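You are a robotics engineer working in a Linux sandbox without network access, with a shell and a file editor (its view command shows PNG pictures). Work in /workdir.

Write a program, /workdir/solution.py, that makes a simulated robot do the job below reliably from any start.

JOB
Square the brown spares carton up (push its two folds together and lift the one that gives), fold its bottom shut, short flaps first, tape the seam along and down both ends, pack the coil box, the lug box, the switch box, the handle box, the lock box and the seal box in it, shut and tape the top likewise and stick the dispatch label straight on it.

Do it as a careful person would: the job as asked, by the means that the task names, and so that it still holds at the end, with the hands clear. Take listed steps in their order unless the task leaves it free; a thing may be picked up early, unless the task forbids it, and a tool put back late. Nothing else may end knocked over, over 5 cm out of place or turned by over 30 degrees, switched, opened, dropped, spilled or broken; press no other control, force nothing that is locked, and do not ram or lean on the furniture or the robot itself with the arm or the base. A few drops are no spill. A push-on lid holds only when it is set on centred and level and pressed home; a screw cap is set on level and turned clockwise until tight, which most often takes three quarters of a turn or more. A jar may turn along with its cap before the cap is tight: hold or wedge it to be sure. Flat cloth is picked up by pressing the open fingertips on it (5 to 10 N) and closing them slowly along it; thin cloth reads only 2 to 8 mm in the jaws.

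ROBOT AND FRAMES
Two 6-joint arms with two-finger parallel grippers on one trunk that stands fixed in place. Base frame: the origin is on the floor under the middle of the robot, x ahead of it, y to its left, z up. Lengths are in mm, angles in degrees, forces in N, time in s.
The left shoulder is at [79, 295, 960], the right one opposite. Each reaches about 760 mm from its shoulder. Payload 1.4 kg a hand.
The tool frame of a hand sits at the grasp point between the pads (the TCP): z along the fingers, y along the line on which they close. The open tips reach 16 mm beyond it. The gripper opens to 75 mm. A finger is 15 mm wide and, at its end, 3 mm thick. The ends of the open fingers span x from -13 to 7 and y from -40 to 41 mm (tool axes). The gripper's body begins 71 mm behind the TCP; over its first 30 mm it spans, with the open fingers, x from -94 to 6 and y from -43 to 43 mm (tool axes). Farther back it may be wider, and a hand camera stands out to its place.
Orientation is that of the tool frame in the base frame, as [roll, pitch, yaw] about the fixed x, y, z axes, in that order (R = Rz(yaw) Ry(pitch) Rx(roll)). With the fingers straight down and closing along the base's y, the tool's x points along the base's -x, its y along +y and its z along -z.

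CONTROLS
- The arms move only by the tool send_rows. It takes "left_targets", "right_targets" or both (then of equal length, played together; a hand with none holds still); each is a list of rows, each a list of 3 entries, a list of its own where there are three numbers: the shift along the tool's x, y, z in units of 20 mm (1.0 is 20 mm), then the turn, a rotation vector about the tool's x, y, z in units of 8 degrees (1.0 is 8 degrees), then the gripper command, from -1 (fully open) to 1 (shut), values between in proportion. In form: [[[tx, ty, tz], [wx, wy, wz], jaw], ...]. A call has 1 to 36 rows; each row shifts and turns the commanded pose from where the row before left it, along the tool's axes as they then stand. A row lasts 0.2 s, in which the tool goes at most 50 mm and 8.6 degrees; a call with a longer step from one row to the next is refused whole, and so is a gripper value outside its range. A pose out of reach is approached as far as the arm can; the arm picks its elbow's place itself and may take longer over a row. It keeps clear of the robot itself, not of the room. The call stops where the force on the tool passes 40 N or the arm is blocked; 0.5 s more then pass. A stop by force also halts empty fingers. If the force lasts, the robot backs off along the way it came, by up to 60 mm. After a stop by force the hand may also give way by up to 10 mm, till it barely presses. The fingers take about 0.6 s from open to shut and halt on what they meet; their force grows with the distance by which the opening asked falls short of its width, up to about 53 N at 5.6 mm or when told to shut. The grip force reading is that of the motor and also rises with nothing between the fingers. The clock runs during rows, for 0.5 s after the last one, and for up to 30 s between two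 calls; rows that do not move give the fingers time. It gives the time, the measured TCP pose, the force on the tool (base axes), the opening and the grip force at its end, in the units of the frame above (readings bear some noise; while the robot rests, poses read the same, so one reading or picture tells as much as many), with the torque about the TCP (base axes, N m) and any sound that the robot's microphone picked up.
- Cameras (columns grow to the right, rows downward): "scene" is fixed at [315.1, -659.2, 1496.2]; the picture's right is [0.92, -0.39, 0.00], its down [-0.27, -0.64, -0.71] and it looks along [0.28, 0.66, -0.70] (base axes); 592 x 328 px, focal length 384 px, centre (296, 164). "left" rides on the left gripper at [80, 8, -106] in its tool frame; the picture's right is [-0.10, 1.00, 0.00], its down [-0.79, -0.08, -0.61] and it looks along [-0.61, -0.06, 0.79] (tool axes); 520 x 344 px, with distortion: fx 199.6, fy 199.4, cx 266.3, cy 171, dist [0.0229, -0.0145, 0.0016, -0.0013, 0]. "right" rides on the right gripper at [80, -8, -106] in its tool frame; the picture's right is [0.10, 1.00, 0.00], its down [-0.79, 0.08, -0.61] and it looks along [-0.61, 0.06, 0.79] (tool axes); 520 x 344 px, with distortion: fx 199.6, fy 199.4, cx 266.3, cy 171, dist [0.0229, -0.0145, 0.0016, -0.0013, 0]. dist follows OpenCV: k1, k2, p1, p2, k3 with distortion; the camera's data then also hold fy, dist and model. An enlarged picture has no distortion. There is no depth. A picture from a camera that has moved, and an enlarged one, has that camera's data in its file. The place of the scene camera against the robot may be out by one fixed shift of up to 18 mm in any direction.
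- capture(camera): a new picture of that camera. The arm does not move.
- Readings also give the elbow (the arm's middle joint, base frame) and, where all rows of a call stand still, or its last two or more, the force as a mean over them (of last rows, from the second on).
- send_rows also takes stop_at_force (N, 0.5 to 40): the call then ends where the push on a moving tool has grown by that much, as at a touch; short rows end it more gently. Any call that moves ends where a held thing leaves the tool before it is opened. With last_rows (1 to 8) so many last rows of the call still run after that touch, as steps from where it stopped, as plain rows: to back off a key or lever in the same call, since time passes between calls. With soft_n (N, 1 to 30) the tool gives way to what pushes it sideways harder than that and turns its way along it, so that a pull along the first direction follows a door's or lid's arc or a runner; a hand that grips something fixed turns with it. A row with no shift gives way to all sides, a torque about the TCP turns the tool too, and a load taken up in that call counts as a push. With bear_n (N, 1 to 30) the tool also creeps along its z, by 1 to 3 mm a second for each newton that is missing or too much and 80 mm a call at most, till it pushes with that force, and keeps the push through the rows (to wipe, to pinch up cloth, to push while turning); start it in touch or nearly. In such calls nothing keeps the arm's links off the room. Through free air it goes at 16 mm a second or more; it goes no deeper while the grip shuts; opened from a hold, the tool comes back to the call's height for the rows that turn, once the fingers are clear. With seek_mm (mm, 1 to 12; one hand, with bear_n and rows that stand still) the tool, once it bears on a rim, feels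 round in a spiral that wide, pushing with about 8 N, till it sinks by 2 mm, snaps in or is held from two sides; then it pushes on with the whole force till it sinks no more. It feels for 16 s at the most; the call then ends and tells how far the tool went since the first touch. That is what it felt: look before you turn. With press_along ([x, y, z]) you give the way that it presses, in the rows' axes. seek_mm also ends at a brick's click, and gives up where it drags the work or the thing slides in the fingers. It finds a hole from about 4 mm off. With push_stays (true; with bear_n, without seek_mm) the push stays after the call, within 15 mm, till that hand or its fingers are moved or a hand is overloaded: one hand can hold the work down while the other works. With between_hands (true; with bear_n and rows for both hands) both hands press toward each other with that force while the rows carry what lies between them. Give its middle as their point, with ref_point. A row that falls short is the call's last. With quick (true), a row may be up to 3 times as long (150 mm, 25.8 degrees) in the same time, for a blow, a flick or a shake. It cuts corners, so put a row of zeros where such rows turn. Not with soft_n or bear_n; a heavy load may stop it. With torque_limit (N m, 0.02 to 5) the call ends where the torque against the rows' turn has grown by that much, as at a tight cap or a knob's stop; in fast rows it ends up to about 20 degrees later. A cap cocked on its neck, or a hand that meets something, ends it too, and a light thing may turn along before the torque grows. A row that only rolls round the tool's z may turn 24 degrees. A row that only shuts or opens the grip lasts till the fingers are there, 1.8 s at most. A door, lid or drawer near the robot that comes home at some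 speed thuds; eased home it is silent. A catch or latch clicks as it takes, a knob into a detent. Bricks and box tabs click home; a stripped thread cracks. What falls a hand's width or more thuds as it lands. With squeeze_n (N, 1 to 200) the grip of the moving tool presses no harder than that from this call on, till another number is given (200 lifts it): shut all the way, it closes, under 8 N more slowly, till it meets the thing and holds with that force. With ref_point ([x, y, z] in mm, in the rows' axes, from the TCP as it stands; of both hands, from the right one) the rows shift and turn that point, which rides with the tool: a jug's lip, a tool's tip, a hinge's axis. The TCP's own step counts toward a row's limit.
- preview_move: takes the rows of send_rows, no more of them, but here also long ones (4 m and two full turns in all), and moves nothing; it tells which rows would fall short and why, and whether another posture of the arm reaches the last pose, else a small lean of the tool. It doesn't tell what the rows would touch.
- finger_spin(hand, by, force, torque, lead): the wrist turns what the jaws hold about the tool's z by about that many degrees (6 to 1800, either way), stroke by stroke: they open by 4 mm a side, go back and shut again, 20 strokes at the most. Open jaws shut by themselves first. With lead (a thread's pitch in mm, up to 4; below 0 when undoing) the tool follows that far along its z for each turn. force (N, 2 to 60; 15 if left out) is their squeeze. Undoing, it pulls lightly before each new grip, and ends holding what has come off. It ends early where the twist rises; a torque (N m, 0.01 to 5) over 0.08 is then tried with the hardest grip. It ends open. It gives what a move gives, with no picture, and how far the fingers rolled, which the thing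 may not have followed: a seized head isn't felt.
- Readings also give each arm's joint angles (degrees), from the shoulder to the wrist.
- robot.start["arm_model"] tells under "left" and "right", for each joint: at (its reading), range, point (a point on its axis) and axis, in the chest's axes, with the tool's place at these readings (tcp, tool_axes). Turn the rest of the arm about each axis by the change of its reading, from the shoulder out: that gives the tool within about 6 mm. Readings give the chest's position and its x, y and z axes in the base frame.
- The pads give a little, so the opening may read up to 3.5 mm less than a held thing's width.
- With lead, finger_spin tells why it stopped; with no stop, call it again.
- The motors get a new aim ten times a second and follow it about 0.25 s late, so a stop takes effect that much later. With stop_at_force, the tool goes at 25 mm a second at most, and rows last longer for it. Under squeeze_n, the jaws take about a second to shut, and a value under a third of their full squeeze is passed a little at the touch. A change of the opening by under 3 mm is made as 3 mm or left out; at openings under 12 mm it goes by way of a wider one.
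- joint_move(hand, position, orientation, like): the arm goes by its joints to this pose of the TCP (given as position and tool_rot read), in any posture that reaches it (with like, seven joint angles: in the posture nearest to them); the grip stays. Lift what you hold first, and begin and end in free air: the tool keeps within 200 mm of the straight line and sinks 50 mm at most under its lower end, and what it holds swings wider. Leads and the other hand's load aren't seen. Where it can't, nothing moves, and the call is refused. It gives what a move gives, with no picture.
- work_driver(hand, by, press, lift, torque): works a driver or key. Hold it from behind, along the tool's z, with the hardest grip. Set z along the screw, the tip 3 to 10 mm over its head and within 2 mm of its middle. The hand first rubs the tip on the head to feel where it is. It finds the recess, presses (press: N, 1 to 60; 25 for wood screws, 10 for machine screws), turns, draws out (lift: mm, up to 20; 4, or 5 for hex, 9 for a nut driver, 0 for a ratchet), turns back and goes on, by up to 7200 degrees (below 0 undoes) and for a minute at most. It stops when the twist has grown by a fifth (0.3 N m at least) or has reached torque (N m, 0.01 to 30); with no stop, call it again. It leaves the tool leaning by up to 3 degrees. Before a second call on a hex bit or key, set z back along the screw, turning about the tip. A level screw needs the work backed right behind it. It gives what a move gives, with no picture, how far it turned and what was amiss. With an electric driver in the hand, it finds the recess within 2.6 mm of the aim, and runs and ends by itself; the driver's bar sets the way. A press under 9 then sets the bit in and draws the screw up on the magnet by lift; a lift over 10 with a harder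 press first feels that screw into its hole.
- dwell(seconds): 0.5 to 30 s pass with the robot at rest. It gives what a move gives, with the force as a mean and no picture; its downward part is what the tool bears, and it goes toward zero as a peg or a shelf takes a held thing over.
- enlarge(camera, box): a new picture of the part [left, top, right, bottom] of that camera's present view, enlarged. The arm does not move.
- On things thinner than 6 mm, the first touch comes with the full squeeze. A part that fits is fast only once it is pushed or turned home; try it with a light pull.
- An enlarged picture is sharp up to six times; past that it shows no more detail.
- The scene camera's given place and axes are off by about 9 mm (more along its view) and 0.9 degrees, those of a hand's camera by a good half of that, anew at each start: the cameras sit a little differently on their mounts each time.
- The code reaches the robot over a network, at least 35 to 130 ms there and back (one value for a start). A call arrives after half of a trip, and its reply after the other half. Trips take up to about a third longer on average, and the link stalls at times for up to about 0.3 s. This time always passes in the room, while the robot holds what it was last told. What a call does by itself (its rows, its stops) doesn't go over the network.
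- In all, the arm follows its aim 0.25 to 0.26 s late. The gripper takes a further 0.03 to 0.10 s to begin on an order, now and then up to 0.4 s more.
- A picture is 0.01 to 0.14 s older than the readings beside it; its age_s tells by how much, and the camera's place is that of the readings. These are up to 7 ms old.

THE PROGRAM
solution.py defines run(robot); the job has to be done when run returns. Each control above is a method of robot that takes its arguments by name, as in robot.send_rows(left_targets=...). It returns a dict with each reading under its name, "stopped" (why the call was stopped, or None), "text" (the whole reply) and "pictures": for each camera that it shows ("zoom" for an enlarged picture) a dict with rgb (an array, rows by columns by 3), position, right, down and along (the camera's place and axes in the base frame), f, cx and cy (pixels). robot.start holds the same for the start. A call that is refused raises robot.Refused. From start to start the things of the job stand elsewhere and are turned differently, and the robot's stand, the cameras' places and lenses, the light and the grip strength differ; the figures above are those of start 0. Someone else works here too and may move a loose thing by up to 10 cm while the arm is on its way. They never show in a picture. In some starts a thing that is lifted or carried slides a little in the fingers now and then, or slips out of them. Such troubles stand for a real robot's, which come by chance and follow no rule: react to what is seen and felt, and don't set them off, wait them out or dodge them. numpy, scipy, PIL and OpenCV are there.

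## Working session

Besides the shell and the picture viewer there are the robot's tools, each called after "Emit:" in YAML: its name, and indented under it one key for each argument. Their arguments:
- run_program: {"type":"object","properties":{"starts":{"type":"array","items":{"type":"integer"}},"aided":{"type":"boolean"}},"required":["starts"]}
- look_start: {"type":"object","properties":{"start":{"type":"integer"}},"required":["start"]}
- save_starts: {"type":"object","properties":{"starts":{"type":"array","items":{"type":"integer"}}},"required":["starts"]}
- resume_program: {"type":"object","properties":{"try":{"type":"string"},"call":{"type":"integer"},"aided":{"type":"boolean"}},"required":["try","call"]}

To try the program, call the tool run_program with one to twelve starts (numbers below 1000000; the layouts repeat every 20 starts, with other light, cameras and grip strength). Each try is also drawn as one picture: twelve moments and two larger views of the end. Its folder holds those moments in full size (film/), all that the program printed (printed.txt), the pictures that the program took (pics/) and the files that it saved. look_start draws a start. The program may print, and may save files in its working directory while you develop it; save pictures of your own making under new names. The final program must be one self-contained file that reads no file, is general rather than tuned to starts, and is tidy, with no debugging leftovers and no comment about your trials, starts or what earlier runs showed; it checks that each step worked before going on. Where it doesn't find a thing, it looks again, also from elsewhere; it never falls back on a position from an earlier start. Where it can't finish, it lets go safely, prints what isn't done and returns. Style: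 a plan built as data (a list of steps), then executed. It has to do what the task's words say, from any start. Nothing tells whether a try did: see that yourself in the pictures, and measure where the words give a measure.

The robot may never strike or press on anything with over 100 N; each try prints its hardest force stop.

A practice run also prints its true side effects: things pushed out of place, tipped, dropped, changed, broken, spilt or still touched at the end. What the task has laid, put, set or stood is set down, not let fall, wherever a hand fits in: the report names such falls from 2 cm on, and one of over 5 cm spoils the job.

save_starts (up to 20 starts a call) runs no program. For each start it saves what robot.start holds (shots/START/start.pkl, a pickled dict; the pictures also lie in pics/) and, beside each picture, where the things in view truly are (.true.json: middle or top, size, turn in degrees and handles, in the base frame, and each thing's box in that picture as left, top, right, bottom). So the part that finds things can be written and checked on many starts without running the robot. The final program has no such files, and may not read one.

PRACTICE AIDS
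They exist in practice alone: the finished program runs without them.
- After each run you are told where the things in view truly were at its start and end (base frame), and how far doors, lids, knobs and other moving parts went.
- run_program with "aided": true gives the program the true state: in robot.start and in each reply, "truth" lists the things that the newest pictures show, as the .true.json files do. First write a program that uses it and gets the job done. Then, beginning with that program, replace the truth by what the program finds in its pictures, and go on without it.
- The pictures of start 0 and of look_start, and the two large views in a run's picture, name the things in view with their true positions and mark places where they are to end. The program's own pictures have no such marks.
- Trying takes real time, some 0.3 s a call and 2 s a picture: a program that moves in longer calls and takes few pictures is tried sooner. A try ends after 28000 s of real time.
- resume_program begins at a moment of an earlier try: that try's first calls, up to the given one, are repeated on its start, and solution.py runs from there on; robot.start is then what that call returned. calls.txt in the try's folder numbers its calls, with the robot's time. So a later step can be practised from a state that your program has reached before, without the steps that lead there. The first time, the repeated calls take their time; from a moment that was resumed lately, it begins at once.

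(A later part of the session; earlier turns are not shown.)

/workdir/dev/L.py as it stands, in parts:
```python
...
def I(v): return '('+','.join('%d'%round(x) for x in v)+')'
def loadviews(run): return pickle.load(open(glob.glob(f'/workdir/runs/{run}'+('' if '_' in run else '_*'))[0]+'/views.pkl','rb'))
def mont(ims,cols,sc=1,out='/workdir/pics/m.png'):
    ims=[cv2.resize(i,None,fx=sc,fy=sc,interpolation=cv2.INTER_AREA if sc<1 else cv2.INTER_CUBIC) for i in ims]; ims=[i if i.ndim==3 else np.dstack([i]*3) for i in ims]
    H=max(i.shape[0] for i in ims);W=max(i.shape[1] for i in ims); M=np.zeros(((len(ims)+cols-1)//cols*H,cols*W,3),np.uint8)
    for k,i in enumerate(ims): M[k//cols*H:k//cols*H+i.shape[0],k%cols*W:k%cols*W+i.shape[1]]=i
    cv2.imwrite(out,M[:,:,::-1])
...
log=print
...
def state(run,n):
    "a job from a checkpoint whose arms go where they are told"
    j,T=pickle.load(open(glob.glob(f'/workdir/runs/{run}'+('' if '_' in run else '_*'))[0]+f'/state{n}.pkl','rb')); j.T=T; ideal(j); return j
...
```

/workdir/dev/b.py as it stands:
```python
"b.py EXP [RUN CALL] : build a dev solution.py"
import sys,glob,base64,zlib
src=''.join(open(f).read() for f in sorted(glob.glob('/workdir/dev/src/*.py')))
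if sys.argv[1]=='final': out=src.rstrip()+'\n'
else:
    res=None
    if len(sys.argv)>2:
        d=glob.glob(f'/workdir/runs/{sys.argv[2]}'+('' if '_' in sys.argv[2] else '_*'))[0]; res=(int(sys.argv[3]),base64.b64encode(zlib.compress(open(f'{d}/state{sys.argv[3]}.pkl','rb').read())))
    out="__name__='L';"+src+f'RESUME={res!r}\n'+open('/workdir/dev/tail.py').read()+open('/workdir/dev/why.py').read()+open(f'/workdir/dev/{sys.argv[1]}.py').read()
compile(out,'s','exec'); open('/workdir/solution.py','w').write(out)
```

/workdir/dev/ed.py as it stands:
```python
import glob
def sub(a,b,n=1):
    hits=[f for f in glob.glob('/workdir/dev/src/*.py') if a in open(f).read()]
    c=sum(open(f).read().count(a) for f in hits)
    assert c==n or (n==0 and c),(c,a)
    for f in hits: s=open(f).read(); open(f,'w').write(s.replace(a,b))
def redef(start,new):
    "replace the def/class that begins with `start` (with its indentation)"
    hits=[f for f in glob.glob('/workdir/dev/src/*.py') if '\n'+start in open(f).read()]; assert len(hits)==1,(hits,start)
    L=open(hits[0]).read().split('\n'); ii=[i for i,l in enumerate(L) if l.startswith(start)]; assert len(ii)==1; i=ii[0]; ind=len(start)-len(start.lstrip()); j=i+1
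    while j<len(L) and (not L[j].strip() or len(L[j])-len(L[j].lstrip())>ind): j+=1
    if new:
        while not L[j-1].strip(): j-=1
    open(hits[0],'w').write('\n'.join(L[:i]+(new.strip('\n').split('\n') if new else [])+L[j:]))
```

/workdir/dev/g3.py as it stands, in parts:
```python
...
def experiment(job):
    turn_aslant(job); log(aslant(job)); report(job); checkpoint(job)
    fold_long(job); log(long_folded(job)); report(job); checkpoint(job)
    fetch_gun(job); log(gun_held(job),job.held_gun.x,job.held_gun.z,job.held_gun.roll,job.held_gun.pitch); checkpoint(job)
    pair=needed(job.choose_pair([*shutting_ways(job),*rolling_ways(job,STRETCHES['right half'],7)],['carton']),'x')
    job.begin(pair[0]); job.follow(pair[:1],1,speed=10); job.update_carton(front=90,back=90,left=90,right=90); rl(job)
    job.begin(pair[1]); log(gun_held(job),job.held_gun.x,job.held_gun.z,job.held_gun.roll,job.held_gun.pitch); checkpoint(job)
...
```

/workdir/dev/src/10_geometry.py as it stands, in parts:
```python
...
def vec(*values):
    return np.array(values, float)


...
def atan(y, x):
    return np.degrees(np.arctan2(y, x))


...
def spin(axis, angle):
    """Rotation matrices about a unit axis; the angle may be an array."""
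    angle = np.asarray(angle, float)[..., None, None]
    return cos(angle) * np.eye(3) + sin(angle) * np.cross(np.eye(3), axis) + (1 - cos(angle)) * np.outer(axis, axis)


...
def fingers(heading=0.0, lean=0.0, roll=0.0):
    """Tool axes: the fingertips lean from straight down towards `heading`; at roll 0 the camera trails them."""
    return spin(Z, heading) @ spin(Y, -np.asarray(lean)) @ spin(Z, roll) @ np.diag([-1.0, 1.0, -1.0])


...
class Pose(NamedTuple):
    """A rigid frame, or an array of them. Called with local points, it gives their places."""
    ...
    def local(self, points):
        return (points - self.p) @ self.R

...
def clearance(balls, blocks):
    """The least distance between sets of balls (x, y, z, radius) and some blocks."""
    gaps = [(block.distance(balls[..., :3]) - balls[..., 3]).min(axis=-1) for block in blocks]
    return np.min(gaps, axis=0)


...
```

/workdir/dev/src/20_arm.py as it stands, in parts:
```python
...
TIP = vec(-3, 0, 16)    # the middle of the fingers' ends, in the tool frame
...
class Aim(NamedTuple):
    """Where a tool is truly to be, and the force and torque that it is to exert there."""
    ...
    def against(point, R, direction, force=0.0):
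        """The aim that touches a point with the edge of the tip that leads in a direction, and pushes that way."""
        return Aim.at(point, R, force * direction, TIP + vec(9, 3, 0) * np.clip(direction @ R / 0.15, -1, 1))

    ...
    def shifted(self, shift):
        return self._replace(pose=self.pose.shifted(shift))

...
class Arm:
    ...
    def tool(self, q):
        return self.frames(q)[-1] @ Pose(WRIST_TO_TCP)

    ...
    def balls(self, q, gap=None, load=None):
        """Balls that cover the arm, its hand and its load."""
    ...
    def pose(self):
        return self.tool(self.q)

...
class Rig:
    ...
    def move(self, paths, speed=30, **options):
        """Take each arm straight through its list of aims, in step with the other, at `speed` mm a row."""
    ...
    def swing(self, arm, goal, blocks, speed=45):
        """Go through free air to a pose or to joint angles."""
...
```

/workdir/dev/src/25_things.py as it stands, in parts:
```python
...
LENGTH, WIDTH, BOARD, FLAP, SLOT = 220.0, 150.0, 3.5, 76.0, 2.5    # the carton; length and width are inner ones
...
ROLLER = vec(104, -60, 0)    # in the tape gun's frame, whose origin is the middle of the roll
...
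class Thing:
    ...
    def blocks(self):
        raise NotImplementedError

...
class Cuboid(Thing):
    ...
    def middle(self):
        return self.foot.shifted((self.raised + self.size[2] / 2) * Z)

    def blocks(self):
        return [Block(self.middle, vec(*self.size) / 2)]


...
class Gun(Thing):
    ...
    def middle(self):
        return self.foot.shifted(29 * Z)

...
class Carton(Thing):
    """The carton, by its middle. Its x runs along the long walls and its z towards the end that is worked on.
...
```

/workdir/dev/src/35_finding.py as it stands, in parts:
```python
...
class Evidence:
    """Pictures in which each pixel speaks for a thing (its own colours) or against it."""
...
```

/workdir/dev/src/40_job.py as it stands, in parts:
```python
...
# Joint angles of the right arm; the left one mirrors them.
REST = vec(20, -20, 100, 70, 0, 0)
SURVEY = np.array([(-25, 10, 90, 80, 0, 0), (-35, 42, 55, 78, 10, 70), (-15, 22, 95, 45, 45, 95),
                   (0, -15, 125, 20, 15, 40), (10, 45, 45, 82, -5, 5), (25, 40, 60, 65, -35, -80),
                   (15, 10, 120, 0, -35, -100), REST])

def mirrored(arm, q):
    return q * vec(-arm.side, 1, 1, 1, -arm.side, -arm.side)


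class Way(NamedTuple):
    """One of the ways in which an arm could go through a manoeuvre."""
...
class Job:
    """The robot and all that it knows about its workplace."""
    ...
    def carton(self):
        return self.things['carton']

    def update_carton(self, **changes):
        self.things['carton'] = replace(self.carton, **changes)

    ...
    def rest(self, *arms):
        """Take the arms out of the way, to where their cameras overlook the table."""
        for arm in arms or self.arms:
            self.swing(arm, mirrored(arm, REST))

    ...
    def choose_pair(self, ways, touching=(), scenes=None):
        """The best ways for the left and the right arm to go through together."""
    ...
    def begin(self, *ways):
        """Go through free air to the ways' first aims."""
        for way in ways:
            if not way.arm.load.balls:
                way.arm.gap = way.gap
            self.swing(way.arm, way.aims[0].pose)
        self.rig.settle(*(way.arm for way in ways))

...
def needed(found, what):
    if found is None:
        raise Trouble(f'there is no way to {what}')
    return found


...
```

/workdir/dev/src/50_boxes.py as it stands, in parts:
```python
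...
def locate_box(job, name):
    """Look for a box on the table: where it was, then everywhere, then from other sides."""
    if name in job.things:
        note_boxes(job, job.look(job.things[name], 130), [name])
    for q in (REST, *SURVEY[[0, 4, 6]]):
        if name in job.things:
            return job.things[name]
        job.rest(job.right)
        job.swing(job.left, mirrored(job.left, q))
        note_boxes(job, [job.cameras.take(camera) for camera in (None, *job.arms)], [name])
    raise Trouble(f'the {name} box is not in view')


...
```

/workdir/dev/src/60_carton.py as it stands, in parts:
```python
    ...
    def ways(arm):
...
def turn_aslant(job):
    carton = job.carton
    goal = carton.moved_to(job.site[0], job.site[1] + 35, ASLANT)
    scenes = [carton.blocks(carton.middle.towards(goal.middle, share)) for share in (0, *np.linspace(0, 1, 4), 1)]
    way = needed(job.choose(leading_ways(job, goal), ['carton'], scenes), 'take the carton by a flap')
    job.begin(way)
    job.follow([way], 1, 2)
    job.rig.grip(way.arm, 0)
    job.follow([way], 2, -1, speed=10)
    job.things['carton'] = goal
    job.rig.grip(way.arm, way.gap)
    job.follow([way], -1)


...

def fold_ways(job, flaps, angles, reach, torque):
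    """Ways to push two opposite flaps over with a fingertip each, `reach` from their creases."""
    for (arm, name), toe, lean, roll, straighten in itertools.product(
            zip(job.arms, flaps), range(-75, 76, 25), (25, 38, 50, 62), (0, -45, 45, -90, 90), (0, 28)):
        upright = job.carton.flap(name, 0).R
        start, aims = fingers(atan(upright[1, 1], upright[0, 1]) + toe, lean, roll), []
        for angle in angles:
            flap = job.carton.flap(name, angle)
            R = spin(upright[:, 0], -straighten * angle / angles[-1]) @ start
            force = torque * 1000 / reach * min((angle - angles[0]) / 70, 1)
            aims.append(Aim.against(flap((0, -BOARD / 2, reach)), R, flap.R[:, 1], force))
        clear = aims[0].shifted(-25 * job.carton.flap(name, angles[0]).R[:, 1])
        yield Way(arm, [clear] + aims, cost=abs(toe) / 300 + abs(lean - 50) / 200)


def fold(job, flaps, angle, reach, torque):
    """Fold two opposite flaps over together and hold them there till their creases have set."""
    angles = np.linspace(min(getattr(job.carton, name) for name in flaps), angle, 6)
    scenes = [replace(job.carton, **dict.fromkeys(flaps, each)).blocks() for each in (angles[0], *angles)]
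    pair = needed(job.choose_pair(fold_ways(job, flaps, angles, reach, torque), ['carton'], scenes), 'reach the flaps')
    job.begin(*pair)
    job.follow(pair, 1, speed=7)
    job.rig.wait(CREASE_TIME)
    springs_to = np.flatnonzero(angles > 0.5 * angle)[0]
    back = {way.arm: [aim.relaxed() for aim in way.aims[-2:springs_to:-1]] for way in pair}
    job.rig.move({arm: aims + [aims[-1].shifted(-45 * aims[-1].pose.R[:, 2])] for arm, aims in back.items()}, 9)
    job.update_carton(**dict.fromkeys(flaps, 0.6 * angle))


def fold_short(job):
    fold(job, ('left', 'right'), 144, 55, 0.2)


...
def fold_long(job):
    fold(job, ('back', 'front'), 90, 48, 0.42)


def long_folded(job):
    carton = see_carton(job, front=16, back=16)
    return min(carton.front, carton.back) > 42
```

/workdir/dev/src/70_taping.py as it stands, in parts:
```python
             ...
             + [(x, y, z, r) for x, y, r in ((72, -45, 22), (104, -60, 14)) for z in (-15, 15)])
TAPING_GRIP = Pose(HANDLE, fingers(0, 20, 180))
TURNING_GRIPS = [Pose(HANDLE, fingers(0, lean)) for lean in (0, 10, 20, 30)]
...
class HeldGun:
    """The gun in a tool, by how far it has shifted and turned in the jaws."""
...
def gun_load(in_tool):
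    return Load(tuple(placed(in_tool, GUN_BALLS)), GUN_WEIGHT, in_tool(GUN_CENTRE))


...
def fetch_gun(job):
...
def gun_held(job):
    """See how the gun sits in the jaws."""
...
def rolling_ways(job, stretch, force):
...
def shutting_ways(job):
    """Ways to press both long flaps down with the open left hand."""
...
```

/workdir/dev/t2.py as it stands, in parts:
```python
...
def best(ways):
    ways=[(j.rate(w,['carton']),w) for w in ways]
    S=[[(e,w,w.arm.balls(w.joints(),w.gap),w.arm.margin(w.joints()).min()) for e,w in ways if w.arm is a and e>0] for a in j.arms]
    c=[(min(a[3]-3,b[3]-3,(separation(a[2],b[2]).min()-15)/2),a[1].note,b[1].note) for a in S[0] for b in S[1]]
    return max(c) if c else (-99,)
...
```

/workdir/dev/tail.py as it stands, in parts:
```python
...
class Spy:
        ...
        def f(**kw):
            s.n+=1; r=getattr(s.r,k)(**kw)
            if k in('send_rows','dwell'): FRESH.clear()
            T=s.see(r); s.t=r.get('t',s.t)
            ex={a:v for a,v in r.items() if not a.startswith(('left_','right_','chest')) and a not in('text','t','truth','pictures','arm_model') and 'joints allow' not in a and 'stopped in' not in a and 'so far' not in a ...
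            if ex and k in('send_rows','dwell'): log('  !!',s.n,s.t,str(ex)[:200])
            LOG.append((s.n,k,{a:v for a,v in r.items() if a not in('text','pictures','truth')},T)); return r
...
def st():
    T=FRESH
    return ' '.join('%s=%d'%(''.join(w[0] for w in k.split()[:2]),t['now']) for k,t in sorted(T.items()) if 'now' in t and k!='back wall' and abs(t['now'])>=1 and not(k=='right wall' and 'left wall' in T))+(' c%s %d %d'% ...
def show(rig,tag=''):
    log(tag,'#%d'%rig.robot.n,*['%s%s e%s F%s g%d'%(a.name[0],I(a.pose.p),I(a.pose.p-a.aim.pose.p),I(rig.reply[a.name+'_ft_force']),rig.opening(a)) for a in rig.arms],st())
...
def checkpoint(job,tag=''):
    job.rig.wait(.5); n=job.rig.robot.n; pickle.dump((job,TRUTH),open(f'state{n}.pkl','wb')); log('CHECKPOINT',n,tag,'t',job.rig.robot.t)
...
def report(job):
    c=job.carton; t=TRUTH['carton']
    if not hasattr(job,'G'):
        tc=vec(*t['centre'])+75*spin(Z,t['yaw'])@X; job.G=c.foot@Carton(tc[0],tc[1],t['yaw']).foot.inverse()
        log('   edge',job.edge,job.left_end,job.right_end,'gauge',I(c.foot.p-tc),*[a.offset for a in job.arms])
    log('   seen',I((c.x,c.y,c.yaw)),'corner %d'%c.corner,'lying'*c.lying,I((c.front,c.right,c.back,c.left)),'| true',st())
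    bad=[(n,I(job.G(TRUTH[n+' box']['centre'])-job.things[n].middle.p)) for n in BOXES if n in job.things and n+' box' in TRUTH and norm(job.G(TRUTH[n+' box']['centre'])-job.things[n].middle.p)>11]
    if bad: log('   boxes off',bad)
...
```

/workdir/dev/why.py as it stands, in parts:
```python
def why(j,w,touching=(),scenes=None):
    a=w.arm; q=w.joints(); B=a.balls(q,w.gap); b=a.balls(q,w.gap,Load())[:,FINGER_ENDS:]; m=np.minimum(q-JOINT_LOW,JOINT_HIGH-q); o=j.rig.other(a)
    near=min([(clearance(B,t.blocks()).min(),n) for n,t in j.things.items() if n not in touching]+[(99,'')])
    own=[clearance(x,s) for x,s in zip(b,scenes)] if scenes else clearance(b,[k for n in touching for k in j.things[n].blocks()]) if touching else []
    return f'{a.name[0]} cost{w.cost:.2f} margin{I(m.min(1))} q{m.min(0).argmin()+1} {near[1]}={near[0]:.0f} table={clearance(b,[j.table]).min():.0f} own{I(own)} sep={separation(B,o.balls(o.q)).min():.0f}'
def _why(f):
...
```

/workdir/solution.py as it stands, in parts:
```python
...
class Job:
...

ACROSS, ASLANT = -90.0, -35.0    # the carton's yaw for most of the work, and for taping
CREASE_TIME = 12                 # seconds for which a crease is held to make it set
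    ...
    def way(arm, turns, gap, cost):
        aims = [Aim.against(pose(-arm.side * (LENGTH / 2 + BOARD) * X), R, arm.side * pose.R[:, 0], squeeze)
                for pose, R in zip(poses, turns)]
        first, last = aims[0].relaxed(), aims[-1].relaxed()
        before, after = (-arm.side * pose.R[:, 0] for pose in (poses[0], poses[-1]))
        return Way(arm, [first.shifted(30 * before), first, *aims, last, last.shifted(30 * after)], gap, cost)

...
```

```bash
cd /workdir/dev; cat > t1.py <<'EOF'
from L import *
j=state('042',161); a=j.right
for q in (REST,vec(20,-35,100,80,0,0),vec(10,-35,100,80,-10,0),vec(5,-35,100,80,15,0),vec(5,-45,110,80,-15,0),vec(0,-40,105,80,-15,-15),vec(0,-40,105,80,-15,15)):
    t=a.tool(q); c=t@a.mount; B=a.balls(q,75)
    out=[]
    for x in (345,470):
        C=Carton(x,-145,-90,90,False); l=c.local(C.middle.p); out+=['clear %d view'%clearance(B,C.blocks()),I(atan(l[:2],l[2]))]
    print(I(q),'tcp',I(t.p),'cam',I(c.p),I(c.R[:,2]*100),*out)
EOF
python3 t1.py; python3 -c "
from L import *
V,T,j=loadviews('042'); mont([v.rgb for v in V[-3:]],3,.75)"
```

```text
(20,-20,100,70,0,0) tcp (299,-216,1078) cam (190,-267,1130) (84,38,-38) clear 71 view (12,-31) clear 98 view (1,-18)
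(20,-35,100,80,0,0) tcp (228,-242,1110) cam (115,-295,1152) (87,39,-30) clear 106 view (9,-29) clear 174 view (0,-19)
(10,-35,100,80,-10,0) tcp (240,-299,1112) cam (115,-313,1154) (95,9,-30) clear 102 view (30,-28) clear 174 view (20,-17)
(5,-35,100,80,15,0) tcp (231,-242,1115) cam (114,-290,1151) (90,35,-27) clear 103 view (3,-32) clear 173 view (-3,-21)
(5,-45,110,80,-15,0) tcp (203,-331,1085) cam (78,-325,1126) (95,-6,-29) clear 97 view (36,-19) clear 189 view (28,-10)
(0,-40,105,80,-15,-15) tcp (216,-353,1104) cam (94,-355,1152) (94,1,-35) clear 115 view (38,-13) clear 194 view (29,-5)
(0,-40,105,80,-15,15) tcp (220,-331,1099) cam (99,-294,1136) (92,-30,-26) clear 103 view (44,-36) clear 178 view (37,-22)
```

View /workdir/pics/m.png

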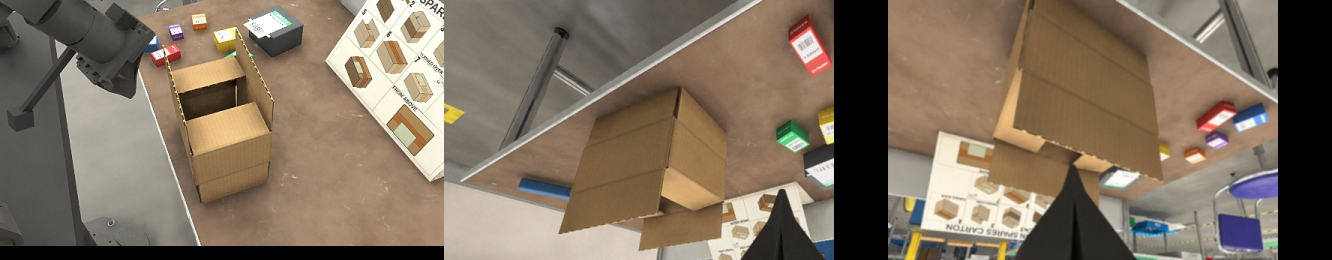

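```bash
cd /workdir/dev; cat > x_.py <<'EOF'
from ed import *
sub("""REST = vec(20, -20, 100, 70, 0, 0)
""","")
sub("(15, 10, 120, 0, -35, -100), REST])","""(15, 10, 120, 0, -35, -100), (20, -20, 100, 70, 0, 0)])
REST = {'left': vec(-20, -20, 100, 70, 0, 0), 'right': vec(6, -35, 102, 84, 0, -22)}""")
sub("self.swing(arm, mirrored(arm, REST))","self.swing(arm, REST[arm.name])")
sub("for q in (REST, *SURVEY[[0, 4, 6]]):","for q in SURVEY[[7, 0, 4, 6]]:")
EOF
python3 x_.py; cat >> L.py <<'EOF'
def ideal_gun(j):
    def grasp(job,way): job.begin(way); job.rig.move({job.right:way.aims[1:2]})
    globals().update(locate_gun=lambda job:job.things['gun'],grasp_gun=grasp); j.rig.opening=lambda a:25
EOF
cat > t1.py <<'EOF'
from L import *
j=state('042',161); a=j.right; ideal_gun(j)
t=a.tool(REST['right']); c=t@a.mount; B=a.balls(REST['right'],75)
for x in (345,470):
    C=Carton(x,-145,-90,90,False); l=c.local(C.middle.p); print('clear %d view'%clearance(B,C.blocks()),I(atan(l[:2],l[2])),I(t.p))
j.rest(); turn_aslant(j); j.rest(); fold_long(j); j.rest(); print(j.things['gun']); fetch_gun(j)
for k,f in(('right half',shutting_ways),('right end',shutting_ways),('left half',steadying_ways),('left end',steadying_ways)):
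    j.update_carton(front=90,back=90); print(k); pair=j.choose_pair([*f(j),*rolling_ways(j,STRETCHES[k],7)],['carton'])
EOF
python3 t1.py
```

```text
clear 96 view (17,-15) (224,-300,1095)
clear 184 view (7,-8) (224,-300,1095)
   way l cost0.33 margin(11,32,46,48,36,11) q3 =99 table=249 own(74,28,28,28,28,74) sep=83
   way l cost0.14 margin(19,28,29,31,31,32,32) q3 =99 table=149 own(52,30,38,43,43,37,27) sep=296
   way r cost0.00 margin(45,47,49,50,51,52,50) q5 =99 table=197 own(56,32,41,48,45,34,19) sep=336
Gun(x=np.float64(574.5), y=np.float64(-550.125), yaw=np.float64(24.0))
right half
   way l cost0.46 margin(57,65,69,73,73,73) q4 =99 table=198 own(114,79,59,39,39,39) sep=281
   way r cost0.00 margin(28,31,31,38,38,38) q3 =99 table=310 own(171,149,149,140,140,164) sep=347
right end
   NO WAY l cost0.38 margin(42,50,54,59,59,59) q4 =99 table=216 own(118,83,63,43,43,43) sep=281
   NO WAY r cost0.00 margin(2,24,24,-6,-6,-6) q3 =99 table=219 own(125,105,105,139,139,139) sep=442
left half
   way l cost0.31 margin(41,41,41,41,41,41) q5 =99 table=149 own(67,27,27,27,27,27) sep=409
   way r cost0.10 margin(45,45,45,61,61,61) q5 =99 table=318 own(171,147,147,148,148,172) sep=231
left end
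   way l cost0.25 margin(38,47,47,47,47,47) q3 =99 table=180 own(76,36,36,36,36,36) sep=392
   way r cost0.00 margin(44,42,42,32,32,34) q3 =99 table=254 own(162,146,146,111,111,131) sep=104
```

```bash
cd /workdir/dev; cat > t3.py <<'EOF'
from t2 import *
import L
j.edge=250; j.held_gun=HeldGun(Pose())
for pitch in(int(sys.argv[1]),):
    L.TAPING_GRIP=Pose(HANDLE, fingers(0, pitch, 180)); j.right.load=gun_load(j.held_gun.in_tool)
    for yaw in(-35,-42,-50):
        out=[]
        for x in(350,400,450):
            res=[]
            for y in(-150,-110,-70):
                r=[]
                for lower in(0,90):
                    j.things={'carton':Carton(x,y,yaw,90,False,lower,90,90,90,90)}
                    r+=[best([w._replace(note=i) for i,w in enumerate([*f(j),*rolling_ways(j,STRETCHES[k],7)])])[0] for k,f in(('right end',shutting_ways),('left end',steadying_ways))]
                res.append(I(r))
            out.append('x%d %s'%(x,' '.join(res)))
        print(pitch,yaw,*out,flush=True)
EOF
python3 t3.py 12 > /tmp/a & python3 t3.py 20; wait; cat /tmp/a
```

```text
Traceback (most recent call last):
  File "/workdir/dev/t3.py", line 1, in <module>
    from t2 import *
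  File "/workdir/dev/t2.py", line 2, in <module>
    j=mkjob(0);
  File "/workdir/dev/lay.py", line 10, in mkjob
    for a in j.arms: a.reading=a.tool(mirrored(a,REST)); j.rig.resume(a)
                                      ~~~~~~~~^^^^^^^^
  File "src", line 1038, in mirrored
TypeError: unsupported operand type(s) for *: 'dict' and 'float'
Traceback (most recent call last):
  File "/workdir/dev/t3.py", line 1, in <module>
    from t2 import *
  File "/workdir/dev/t2.py", line 2, in <module>
    j=mkjob(0);
  File "/workdir/dev/lay.py", line 10, in mkjob
    for a in j.arms: a.reading=a.tool(mirrored(a,REST)); j.rig.resume(a)
                                      ~~~~~~~~^^^^^^^^
  File "src", line 1038, in mirrored
TypeError: unsupported operand type(s) for *: 'dict' and 'float'
```

```bash
cd /workdir/dev; sed -i 's/mirrored(a,REST)/REST[a.name]/' lay.py; python3 t3.py 12 > /tmp/a & python3 t3.py 20; wait; cat /tmp/a
```

```text
20 -35 x350 (19,24,19,14) (23,27,23,21) (27,27,27,27) x400 (19,23,20,11) (23,28,23,20) (27,28,27,29) x450 (-99,24,14,12) (-99,26,24,20) (-99,24,27,28)
20 -42 x350 (22,26,22,21) (26,26,26,26) (30,20,30,25) x400 (23,26,23,21) (27,24,27,28) (31,14,31,20) x450 (13,18,24,21) (25,14,28,24) (31,7,31,18)
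20 -50 x350 (25,18,25,23) (30,12,30,19) (35,7,35,11) x400 (27,9,27,19) (31,6,31,15) (36,4,36,10) x450 (28,6,28,12) (32,4,32,12) (37,1,37,8)
12 -35 x350 (15,15,15,6) (19,22,19,15) (24,29,24,22) x400 (16,15,16,4) (20,21,20,13) (24,28,24,21) x450 (17,17,17,5) (21,23,21,13) (25,24,25,22)
12 -42 x350 (18,21,18,15) (23,27,23,23) (28,20,28,25) x400 (20,21,20,14) (24,24,24,21) (29,14,29,20) x450 (21,18,21,14) (25,14,25,19) (30,7,30,18)
12 -50 x350 (22,19,22,22) (27,12,27,19) (33,7,33,11) x400 (24,9,24,19) (29,6,29,15) (35,4,35,10) x450 (26,6,26,12) (31,4,31,12) (36,3,36,11)
```

```bash
cd /workdir/dev; cat > x_.py <<'EOF'
from ed import *
sub("-90.0, -35.0","-90.0, -41.0")
sub("job.site[0], job.site[1] + 35, ASLANT","job.site[0] - 20, job.site[1] + 20, ASLANT")
sub("fingers(0, 20, 180)","fingers(0, 15, 180)")
EOF
python3 x_.py; python3 t1.py | grep -c "NO WAY"; python3 b.py g3 042 161; sed -i 's/    turn_aslant(job); log/    job.rest(); turn_aslant(job); log/' ../solution.py
```

```text
0
```

Emit:
resume_program:
  try: "042_start0"
  call: 161
  aided: true

```text
start 0: the program ran to its end; ended at 398 s after 55 calls; force stops 0; side effects: spares is still touched; spares left bottom is still touched; spares back bottom is still touched; spares front bottom is still touched; spares gun is still touched; picture: runs/045_start0/film.png
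truly, at the start (base frame, mm): brown spares carton middle [493.0, -65.0, 742.0], turned -75.0 degrees; coil box middle [620.0, 199.0, 759.0], turned -93.0 degrees; brown spares carton inside top [450.0, -76.0, 818.0], turned -75.0 degrees; lug box middle [615.0, 103.0, 757.0], turned 108.0 degrees; switch box middle [524.0, 132.0, 755.0], turned -177.0 degrees; handle box middle [436.0, 208.0, 754.0], turned -80.0 degrees; lock box middle [573.0, 320.0, 753.0], turned -13.0 degrees; seal box middle [492.0, 302.0, 752.0], turned -3.0 degrees; dispatch label middle [725.0, 154.0, 815.0], turned -79.0 degrees; brown spares carton front bottom flap middle [407.0, -88.0, 742.0], turned to 0.0 degrees (shut 90.0, open 0.0); brown spares carton left bottom flap middle [402.0, -53.0, 748.0], turned to 0.0 degrees (shut 90.0, open 0.0); brown spares carton back bottom flap middle [445.0, -233.0, 751.0], turned to 0.0 degrees (shut 90.0, open 0.0); brown spares carton left wall middle [484.0, -31.0, 748.0], turned to 2.0 degrees (shut 90.0, open 0.0); brown spares carton back wall middle [531.0, -210.0, 751.0], turned to 178.0 degrees (shut 90.0, open 0.0); brown spares carton left top flap middle [567.0, -10.0, 748.0], turned to 0.0 degrees (shut 90.0, open 0.0); brown spares carton front top flap middle [579.0, -43.0, 742.0], turned to 0.0 degrees (shut 90.0, open 0.0)
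truly, at the end (base frame, mm): brown spares carton middle [194.0, -92.0, 839.0], turned -71.0 degrees; coil box middle [620.0, 199.0, 759.0], turned -93.0 degrees; brown spares carton inside top [272.0, -55.0, 862.0], turned -71.0 degrees; lug box middle [615.0, 103.0, 757.0], turned 108.0 degrees; switch box middle [400.0, 278.0, 755.0], turned 73.0 degrees; handle box middle [436.0, 208.0, 754.0], turned -80.0 degrees; lock box middle [573.0, 320.0, 753.0], turned -13.0 degrees; seal box middle [492.0, 302.0, 752.0], turned -3.0 degrees; dispatch label middle [725.0, 154.0, 815.0], turned -79.0 degrees; brown spares carton left bottom flap middle [251.0, 14.0, 835.0], turned to 86.1 degrees (shut 90.0, open 0.0); blue tape gun middle [578.0, -183.0, 1084.0], turned 155.0 degrees; brown spares carton back wall middle [338.0, -52.0, 802.0], turned to 87.6 degrees (shut 90.0, open 0.0); brown spares carton left wall middle [233.0, 26.0, 777.0], turned to 92.4 degrees (shut 90.0, open 0.0); brown spares carton back bottom flap middle [349.0, -13.0, 881.0], turned to -1.4 degrees (shut 90.0, open 0.0); brown spares carton right bottom flap middle [291.0, -115.0, 894.0], turned to 85.5 degrees (shut 90.0, open 0.0); brown spares carton front bottom flap middle [203.0, -53.0, 919.0], turned to -1.0 degrees (shut 90.0, open 0.0)
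truly, parts that move: brown spares carton front bottom flap turns from 90 (shut) to 0 (open) degrees: 0 at the start, -1.3 to 1.6 on the way, -1 at the end; brown spares carton left bottom flap turns from 90 (shut) to 0 (open) degrees: 0 at the start, 0 to 86.2 on the way, 86.1 at the end; brown spares carton back bottom flap turns from 90 (shut) to 0 (open) degrees: 0 at the start, -1.4 to 7 on the way, -1.4 at the end; brown spares carton left wall turns from 90 (shut) to 0 (open) degrees: 2 at the start, 2 to 92.4 on the way, 92.4 at the end; brown spares carton back wall turns from 90 (shut) to 0 (open) degrees: 178 at the start, 87.6 to 178 on the way, 87.6 at the end; brown spares carton left top flap turns from 90 (shut) to 0 (open) degrees: 0 at the start, 0 to 0 on the way, 0 at the end; brown spares carton front top flap turns from 90 (shut) to 0 (open) degrees: 0 at the start, -11.5 to 2.4 on the way, 0.6 at the end; brown spares carton right bottom flap turns from 90 (shut) to 0 (open) degrees: 86.2 at the start, 85.4 to 86.2 on the way, 85.5 at the end
```

```bash
cd /workdir; dev/lg
```

```text
# /workdir/runs/045_start0
   way l cost0.33 margin(11,32,46,50,41,21) q3 =99 table=249 own(74,28,28,28,28,74) sep=70
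True
   seen (430,-122,-42) corner 94  (0,86,0,126) | true ft=1 lb=84 lw=87 rb=86 c(389,-182,866) -42 90
CHECKPOINT 176  t 315.9
   way l cost0.17 margin(23,30,33,37,41,45,48) q3 =99 table=199 own(42,22,29,38,44,39,28) sep=292
   way r cost0.00 margin(41,43,44,46,49,47,46) q3 =99 table=204 own(52,31,39,47,48,40,28) sep=355
    wait #183 l(497,-44,929) e(50,45,-4) F(5,10,11) g0 r(383,-170,922) e(-28,-16,-12) F(-9,-9,16) g0 bb=7 fb=1 ft=-11 lb=84 lw=87 rb=86 c(405,-166,865) -42 91
False
   seen (408,-104,-24) corner 94  (3,86,-1,126) | true bb=1 fb=1 lb=83 lw=87 rb=85 c(387,-172,866) -23 90
CHECKPOINT 190  t 354.2
False -1.3125 -5.25 1.5 1.0
CHECKPOINT 206  t 373.0
   way l cost0.54 margin(59,59,59,59,59,59) q5 =99 table=206 own(39,11,7,8,8,8) sep=241
   way r cost0.00 margin(21,21,21,26,26,26) q5 =99 table=299 own(100,82,82,68,68,88) sep=317
    #210 roller (445,-312,-25) axis (3,-1,57) F (0,0,-1) left (-146,48,-47) bb=-1 fb=-1 lb=86 lw=92 rb=85 c(194,-91,839) -71 103
False -3.5625 -1.5 3.875 1.0
CHECKPOINT 216  t 398.4
```

```bash
cd /workdir/dev; cat > x_.py <<'EOF'
from ed import *
sub("force = torque * 1000 / reach * min((angle - angles[0]) / 70, 1)","force = torque * 1000 / reach * np.interp(angle - angles[0], (0, 15, 70), (0, 0.8, 1))")
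sub("90, 48, 0.42)","90, 54, 0.45)")
EOF
python3 x_.py; cat > g3.py <<'EOF'
def rl(job,tag=''):
    m=job.carton.middle; p=(job.right.pose@job.held_gun.in_tool)
    log('  ',tag,'#%d'%job.rig.robot.n,'roller',I(m.local(p(ROLLER))),'axis',I(p.R[:,2]@m.R*57),'F',I((vec(*job.rig.reply['right_ft_force'])+4*Z)@m.R),'left',I(m.local(job.left.pose(TIP))),st())
_f=Job.follow
def follow(s,ways,first,last=None,speed=12):
    for k in list(range(len(ways[0].aims))[first:last]): _f(s,ways,k,k+1,speed); show(s.rig,'  %d'%k)
def experiment(job):
    Job.follow=follow; fold_long(job); Job.follow=_f
    ok=long_folded(job); report(job); assert ok; checkpoint(job)
    fetch_gun(job); log(gun_held(job),job.held_gun.x,job.held_gun.z,job.held_gun.roll,job.held_gun.pitch); checkpoint(job)
    pair=needed(job.choose_pair([*shutting_ways(job),*rolling_ways(job,STRETCHES['right half'],7)],['carton']),'x')
    job.begin(pair[0]); follow(job,pair[:1],1,speed=10); job.update_carton(front=90,back=90,left=90,right=90); rl(job)
    job.begin(pair[1]); log(gun_held(job),job.held_gun.x,job.held_gun.z,job.held_gun.roll,job.held_gun.pitch); checkpoint(job)
EOF
python3 b.py g3 045 176; python3 -c "
from L import *
V,T,j=loadviews('045'); ims=[]
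for v in V[-6:]:
    im=v.rgb.copy(); e=Evidence([v], 'orange blue', 'table carton pale dark').images[0][1]; ims+=[im,np.uint8(127+127*e)]
mont(ims,4,.55)"
```

```text
(no output)
```

Emit:
resume_program:
  try: "045_start0"
  call: 176
  aided: true

```text
start 0: the program ran to its end; ended at 358 s after 18 calls; force stops 0; side effects: none; picture: runs/046_start0/film.png
truly, at the start (base frame, mm): brown spares carton middle [493.0, -65.0, 742.0], turned -75.0 degrees; coil box middle [620.0, 199.0, 759.0], turned -93.0 degrees; brown spares carton inside top [450.0, -76.0, 818.0], turned -75.0 degrees; lug box middle [615.0, 103.0, 757.0], turned 108.0 degrees; switch box middle [524.0, 132.0, 755.0], turned -177.0 degrees; handle box middle [436.0, 208.0, 754.0], turned -80.0 degrees; lock box middle [573.0, 320.0, 753.0], turned -13.0 degrees; seal box middle [492.0, 302.0, 752.0], turned -3.0 degrees; dispatch label middle [725.0, 154.0, 815.0], turned -79.0 degrees; brown spares carton front bottom flap middle [407.0, -88.0, 742.0], turned to 0.0 degrees (shut 90.0, open 0.0); brown spares carton left bottom flap middle [402.0, -53.0, 748.0], turned to 0.0 degrees (shut 90.0, open 0.0); brown spares carton back bottom flap middle [445.0, -233.0, 751.0], turned to 0.0 degrees (shut 90.0, open 0.0); brown spares carton left wall middle [484.0, -31.0, 748.0], turned to 2.0 degrees (shut 90.0, open 0.0); brown spares carton back wall middle [531.0, -210.0, 751.0], turned to 178.0 degrees (shut 90.0, open 0.0); brown spares carton left top flap middle [567.0, -10.0, 748.0], turned to 0.0 degrees (shut 90.0, open 0.0); brown spares carton front top flap middle [579.0, -43.0, 742.0], turned to 0.0 degrees (shut 90.0, open 0.0)
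truly, at the end (base frame, mm): brown spares carton middle [384.0, -165.0, 866.0], turned -25.0 degrees; coil box middle [620.0, 199.0, 759.0], turned -93.0 degrees; brown spares carton inside top [416.0, -95.0, 911.0], turned -25.0 degrees; lug box middle [615.0, 103.0, 757.0], turned 108.0 degrees; switch box middle [400.0, 278.0, 755.0], turned 73.0 degrees; handle box middle [436.0, 208.0, 754.0], turned -80.0 degrees; lock box middle [573.0, 320.0, 753.0], turned -13.0 degrees; seal box middle [492.0, 302.0, 752.0], turned -3.0 degrees; dispatch label middle [725.0, 154.0, 815.0], turned -79.0 degrees; brown spares carton front bottom flap middle [385.0, -164.0, 955.0], turned to 1.2 degrees (shut 90.0, open 0.0); brown spares carton left bottom flap middle [351.0, -66.0, 917.0], turned to 83.5 degrees (shut 90.0, open 0.0); brown spares carton back bottom flap middle [451.0, -33.0, 954.0], turned to 9.3 degrees (shut 90.0, open 0.0); brown spares carton left wall middle [317.0, -49.0, 866.0], turned to 87.9 degrees (shut 90.0, open 0.0); brown spares carton right bottom flap middle [486.0, -126.0, 916.0], turned to 85.4 degrees (shut 90.0, open 0.0); brown spares carton back wall middle [454.0, -28.0, 866.0], turned to 92.1 degrees (shut 90.0, open 0.0); brown spares carton front top flap middle [384.0, -165.0, 778.0], turned to 0.3 degrees (shut 90.0, open 0.0)
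truly, parts that move: brown spares carton front bottom flap turns from 90 (shut) to 0 (open) degrees: 0 at the start, -1.3 to 13.4 on the way, 1.2 at the end; brown spares carton left bottom flap turns from 90 (shut) to 0 (open) degrees: 0 at the start, 0 to 84.4 on the way, 83.5 at the end; brown spares carton back bottom flap turns from 90 (shut) to 0 (open) degrees: 0 at the start, 0 to 21.1 on the way, 9.3 at the end; brown spares carton left wall turns from 90 (shut) to 0 (open) degrees: 2 at the start, 2 to 92 on the way, 87.9 at the end; brown spares carton back wall turns from 90 (shut) to 0 (open) degrees: 178 at the start, 88 to 178 on the way, 92.1 at the end; brown spares carton left top flap turns from 90 (shut) to 0 (open) degrees: 0 at the start, 0 to 0 on the way, 0 at the end; brown spares carton front top flap turns from 90 (shut) to 0 (open) degrees: 0 at the start, -11.7 to 2.4 on the way, 0.3 at the end; brown spares carton right bottom flap turns from 90 (shut) to 0 (open) degrees: 86.2 at the start, 85.4 to 86.3 on the way, 85.4 at the end
EXC AssertionError()
```

```bash
cd /workdir; dev/lg
```

```text
# /workdir/runs/046_start0
  1 #182 l(486,-45,976) e(2,0,-3) F(3,-2,0) g0 r(368,-192,978) e(-2,-1,-1) F(-1,-1,-1) g0 lb=84 lw=87 rb=86 c(389,-182,866) -42 90
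  2 #183 l(475,-55,970) e(4,4,-8) F(4,6,1) g0 r(375,-183,969) e(-6,-3,-8) F(-5,-5,1) g0 bb=11 fb=11 lb=84 lw=88 rb=86 c(389,-182,866) -42 90
  3 #184 l(480,-55,963) e(20,18,-11) F(6,8,3) g0 r(378,-177,954) e(-14,-10,-16) F(-9,-9,5) g0 bb=14 fb=13 lb=84 lw=88 rb=86 c(394,-178,866) -42 90
  4 #185 l(482,-56,959) e(31,29,-6) F(6,9,5) g0 r(377,-174,929) e(-25,-18,-34) F(-8,-11,8) g0 bb=21 fb=1 ft=-2 lb=84 lw=88 rb=86 c(398,-173,866) -42 90
  5 #186 l(491,-51,951) e(47,42,-1) F(5,10,9) g0 r(384,-167,927) e(-24,-17,-21) F(-8,-10,11) g0 bb=20 fb=1 ft=-9 lb=84 lw=88 rb=86 c(404,-166,866) -42 91
  6 #187 l(497,-49,938) e(56,47,3) F(5,9,9) g0 r(386,-164,924) e(-23,-17,-7) F(-14,-18,22) g0 bb=21 fb=1 ft=-11 lb=84 lw=88 rb=86 c(407,-163,865) -42 91
    wait #188 l(497,-49,938) e(56,47,3) F(6,10,9) g0 r(386,-164,924) e(-24,-17,-8) F(-14,-17,21) g0 bb=21 fb=1 ft=-11 lb=84 lw=88 rb=86 c(407,-163,865) -42 91
   seen (408,-100,-26) corner 94  (4,86,7,126) | true bb=9 fb=1 lb=83 lw=87 rb=85 c(384,-165,866) -25 90
Traceback (most recent call last):
  File "solution.py", line 1837, in run
    try: experiment(job)
         ~~~~~~~~~~^^^^^
  File "solution.py", line 1887, in experiment
    ok=long_folded(job); report(job); assert ok; checkpoint(job)
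AssertionError
```

View /workdir/pics/m.png

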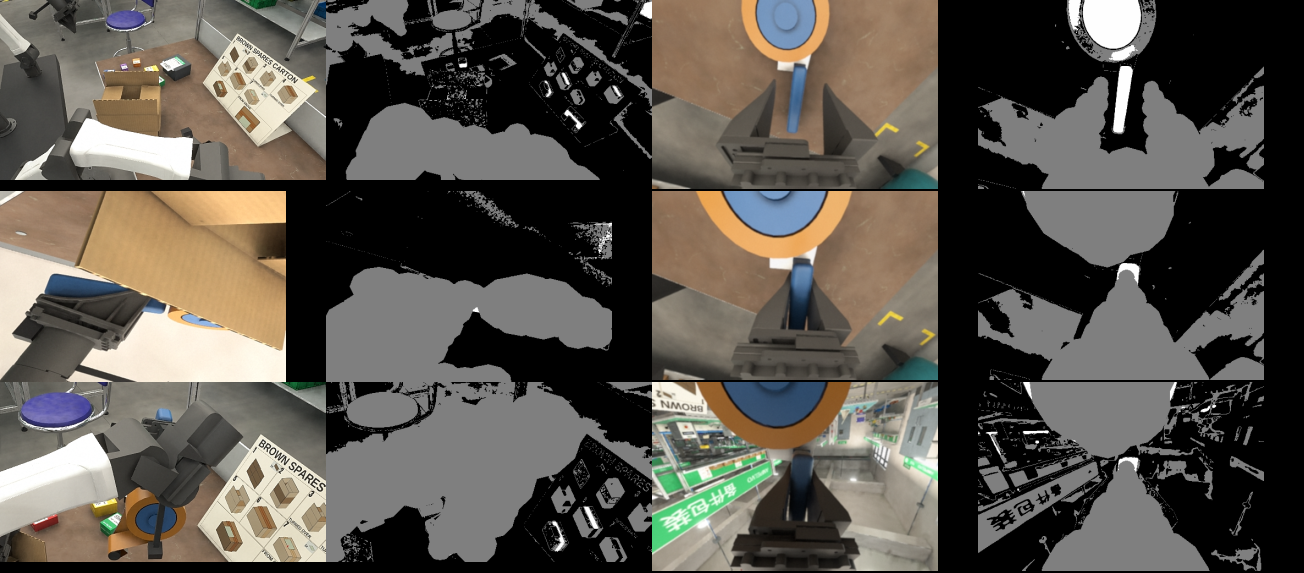

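```bash
cd /workdir/dev; cat > x_.py <<'EOF'
from ed import *
redef("def fold_ways(", '''
def fold_ways(job, flaps, angles, torque):
    """Ways to push two opposite flaps over with a fingertip each.

    The push lags behind the flaps' turn, so that it does not drive the fingertips down to the creases.
    """
    for (arm, name), toe, lean, roll, straighten in itertools.product(
            zip(job.arms, flaps), range(-75, 76, 25), (25, 38, 50, 62), (0, -45, 45, -90, 90), (0, 28)):
        upright = job.carton.flap(name, 0).R
        start, aims = fingers(atan(upright[1, 1], upright[0, 1]) + toe, lean, roll), []
        for angle in angles:
            flap, reach = job.carton.flap(name, angle), np.interp(angle, (30, 90), (66, 55))
            R = spin(upright[:, 0], -straighten * angle / angles[-1]) @ start
            push = job.carton.flap(name, angle - np.interp(angle, (30, 90), (25, 0))).R[:, 1]
            aims.append(Aim.against(flap((0, -BOARD / 2, reach)), R, push, torque * 1000 / reach * (angle > angles[0])))
        clear = aims[0].shifted(-25 * job.carton.flap(name, angles[0]).R[:, 1])
        yield Way(arm, [clear] + aims, cost=abs(toe) / 300 + abs(lean - 50) / 200, note=(toe, lean, roll, straighten))
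''')
sub("def fold(job, flaps, angle, reach, torque)","def fold(job, flaps, angle, torque)")
sub("angles, reach, torque), ['carton']","angles, torque), ['carton']")
sub("90, 54, 0.45)","90, 0.5)")
sub("144, 55, 0.2)","146, 0.27)")
EOF
python3 x_.py; sed -i "s/return f'{a.name\[0\]} cost/return f'{a.name[0]} {w.note if type(w.note) is tuple else \"\"} cost/" why.py; echo "WHY=1" >> g3.py; python3 t1.py | sed -n 3,4p; python3 b.py g3 045 176
```

```text
   way l  cost0.33 margin(11,32,46,50,41,21) q3 =99 table=249 own(74,28,28,28,28,74) sep=68
   way l (50, 50, 90, 28) cost0.17 margin(31,37,39,43,45,47,49) q3 =99 table=215 own(56,37,39,41,41,40,36) sep=243
```

Emit:
resume_program:
  try: "045_start0"
  call: 176
  aided: true

```text
start 0: the program ran to its end; ended at 428 s after 61 calls; force stops 0; side effects: spares back bottom is still touched; spares front bottom is still touched; spares gun is still touched; picture: runs/047_start0/film.png
truly, at the start (base frame, mm): brown spares carton middle [493.0, -65.0, 742.0], turned -75.0 degrees; coil box middle [620.0, 199.0, 759.0], turned -93.0 degrees; brown spares carton inside top [450.0, -76.0, 818.0], turned -75.0 degrees; lug box middle [615.0, 103.0, 757.0], turned 108.0 degrees; switch box middle [524.0, 132.0, 755.0], turned -177.0 degrees; handle box middle [436.0, 208.0, 754.0], turned -80.0 degrees; lock box middle [573.0, 320.0, 753.0], turned -13.0 degrees; seal box middle [492.0, 302.0, 752.0], turned -3.0 degrees; dispatch label middle [725.0, 154.0, 815.0], turned -79.0 degrees; brown spares carton front bottom flap middle [407.0, -88.0, 742.0], turned to 0.0 degrees (shut 90.0, open 0.0); brown spares carton left bottom flap middle [402.0, -53.0, 748.0], turned to 0.0 degrees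 (shut 90.0, open 0.0); brown spares carton back bottom flap middle [445.0, -233.0, 751.0], turned to 0.0 degrees (shut 90.0, open 0.0); brown spares carton left wall middle [484.0, -31.0, 748.0], turned to 2.0 degrees (shut 90.0, open 0.0); brown spares carton back wall middle [531.0, -210.0, 751.0], turned to 178.0 degrees (shut 90.0, open 0.0); brown spares carton left top flap middle [567.0, -10.0, 748.0], turned to 0.0 degrees (shut 90.0, open 0.0); brown spares carton front top flap middle [579.0, -43.0, 742.0], turned to 0.0 degrees (shut 90.0, open 0.0)
truly, at the end (base frame, mm): brown spares carton middle [385.0, -185.0, 866.0], turned -44.0 degrees; coil box middle [620.0, 199.0, 759.0], turned -93.0 degrees; brown spares carton inside top [439.0, -130.0, 911.0], turned -44.0 degrees; lug box middle [615.0, 103.0, 757.0], turned 108.0 degrees; switch box middle [400.0, 278.0, 755.0], turned 73.0 degrees; handle box middle [436.0, 208.0, 754.0], turned -80.0 degrees; lock box middle [573.0, 320.0, 753.0], turned -13.0 degrees; seal box middle [492.0, 302.0, 752.0], turned -3.0 degrees; dispatch label middle [725.0, 154.0, 815.0], turned -79.0 degrees; brown spares carton left bottom flap middle [385.0, -77.0, 913.0], turned to 90.0 degrees (shut 90.0, open 0.0); blue tape gun middle [561.0, -256.0, 1085.0], turned 143.0 degrees; brown spares carton left wall middle [357.0, -51.0, 866.0], turned to 90.8 degrees (shut 90.0, open 0.0); brown spares carton back bottom flap middle [464.0, -100.0, 917.0], turned to 90.3 degrees (shut 90.0, open 0.0); brown spares carton front bottom flap middle [412.0, -157.0, 917.0], turned to 90.3 degrees (shut 90.0, open 0.0); brown spares carton back wall middle [490.0, -73.0, 866.0], turned to 89.2 degrees (shut 90.0, open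 0.0); brown spares carton right bottom flap middle [490.0, -180.0, 913.0], turned to 90.0 degrees (shut 90.0, open 0.0)
truly, parts that move: brown spares carton front bottom flap turns from 90 (shut) to 0 (open) degrees: 0 at the start, -0.6 to 90.3 on the way, 90.3 at the end; brown spares carton left bottom flap turns from 90 (shut) to 0 (open) degrees: 0 at the start, 0 to 90 on the way, 90 at the end; brown spares carton back bottom flap turns from 90 (shut) to 0 (open) degrees: 0 at the start, 0 to 90.3 on the way, 90.3 at the end; brown spares carton left wall turns from 90 (shut) to 0 (open) degrees: 2 at the start, 2 to 92.1 on the way, 90.8 at the end; brown spares carton back wall turns from 90 (shut) to 0 (open) degrees: 178 at the start, 87.9 to 178 on the way, 89.2 at the end; brown spares carton left top flap turns from 90 (shut) to 0 (open) degrees: 0 at the start, 0 to 0 on the way, 0 at the end; brown spares carton front top flap turns from 90 (shut) to 0 (open) degrees: 0 at the start, 0 to 1.1 on the way, -0 at the end; brown spares carton right bottom flap turns from 90 (shut) to 0 (open) degrees: 86 at the start, 86 to 90 on the way, 90 at the end
```

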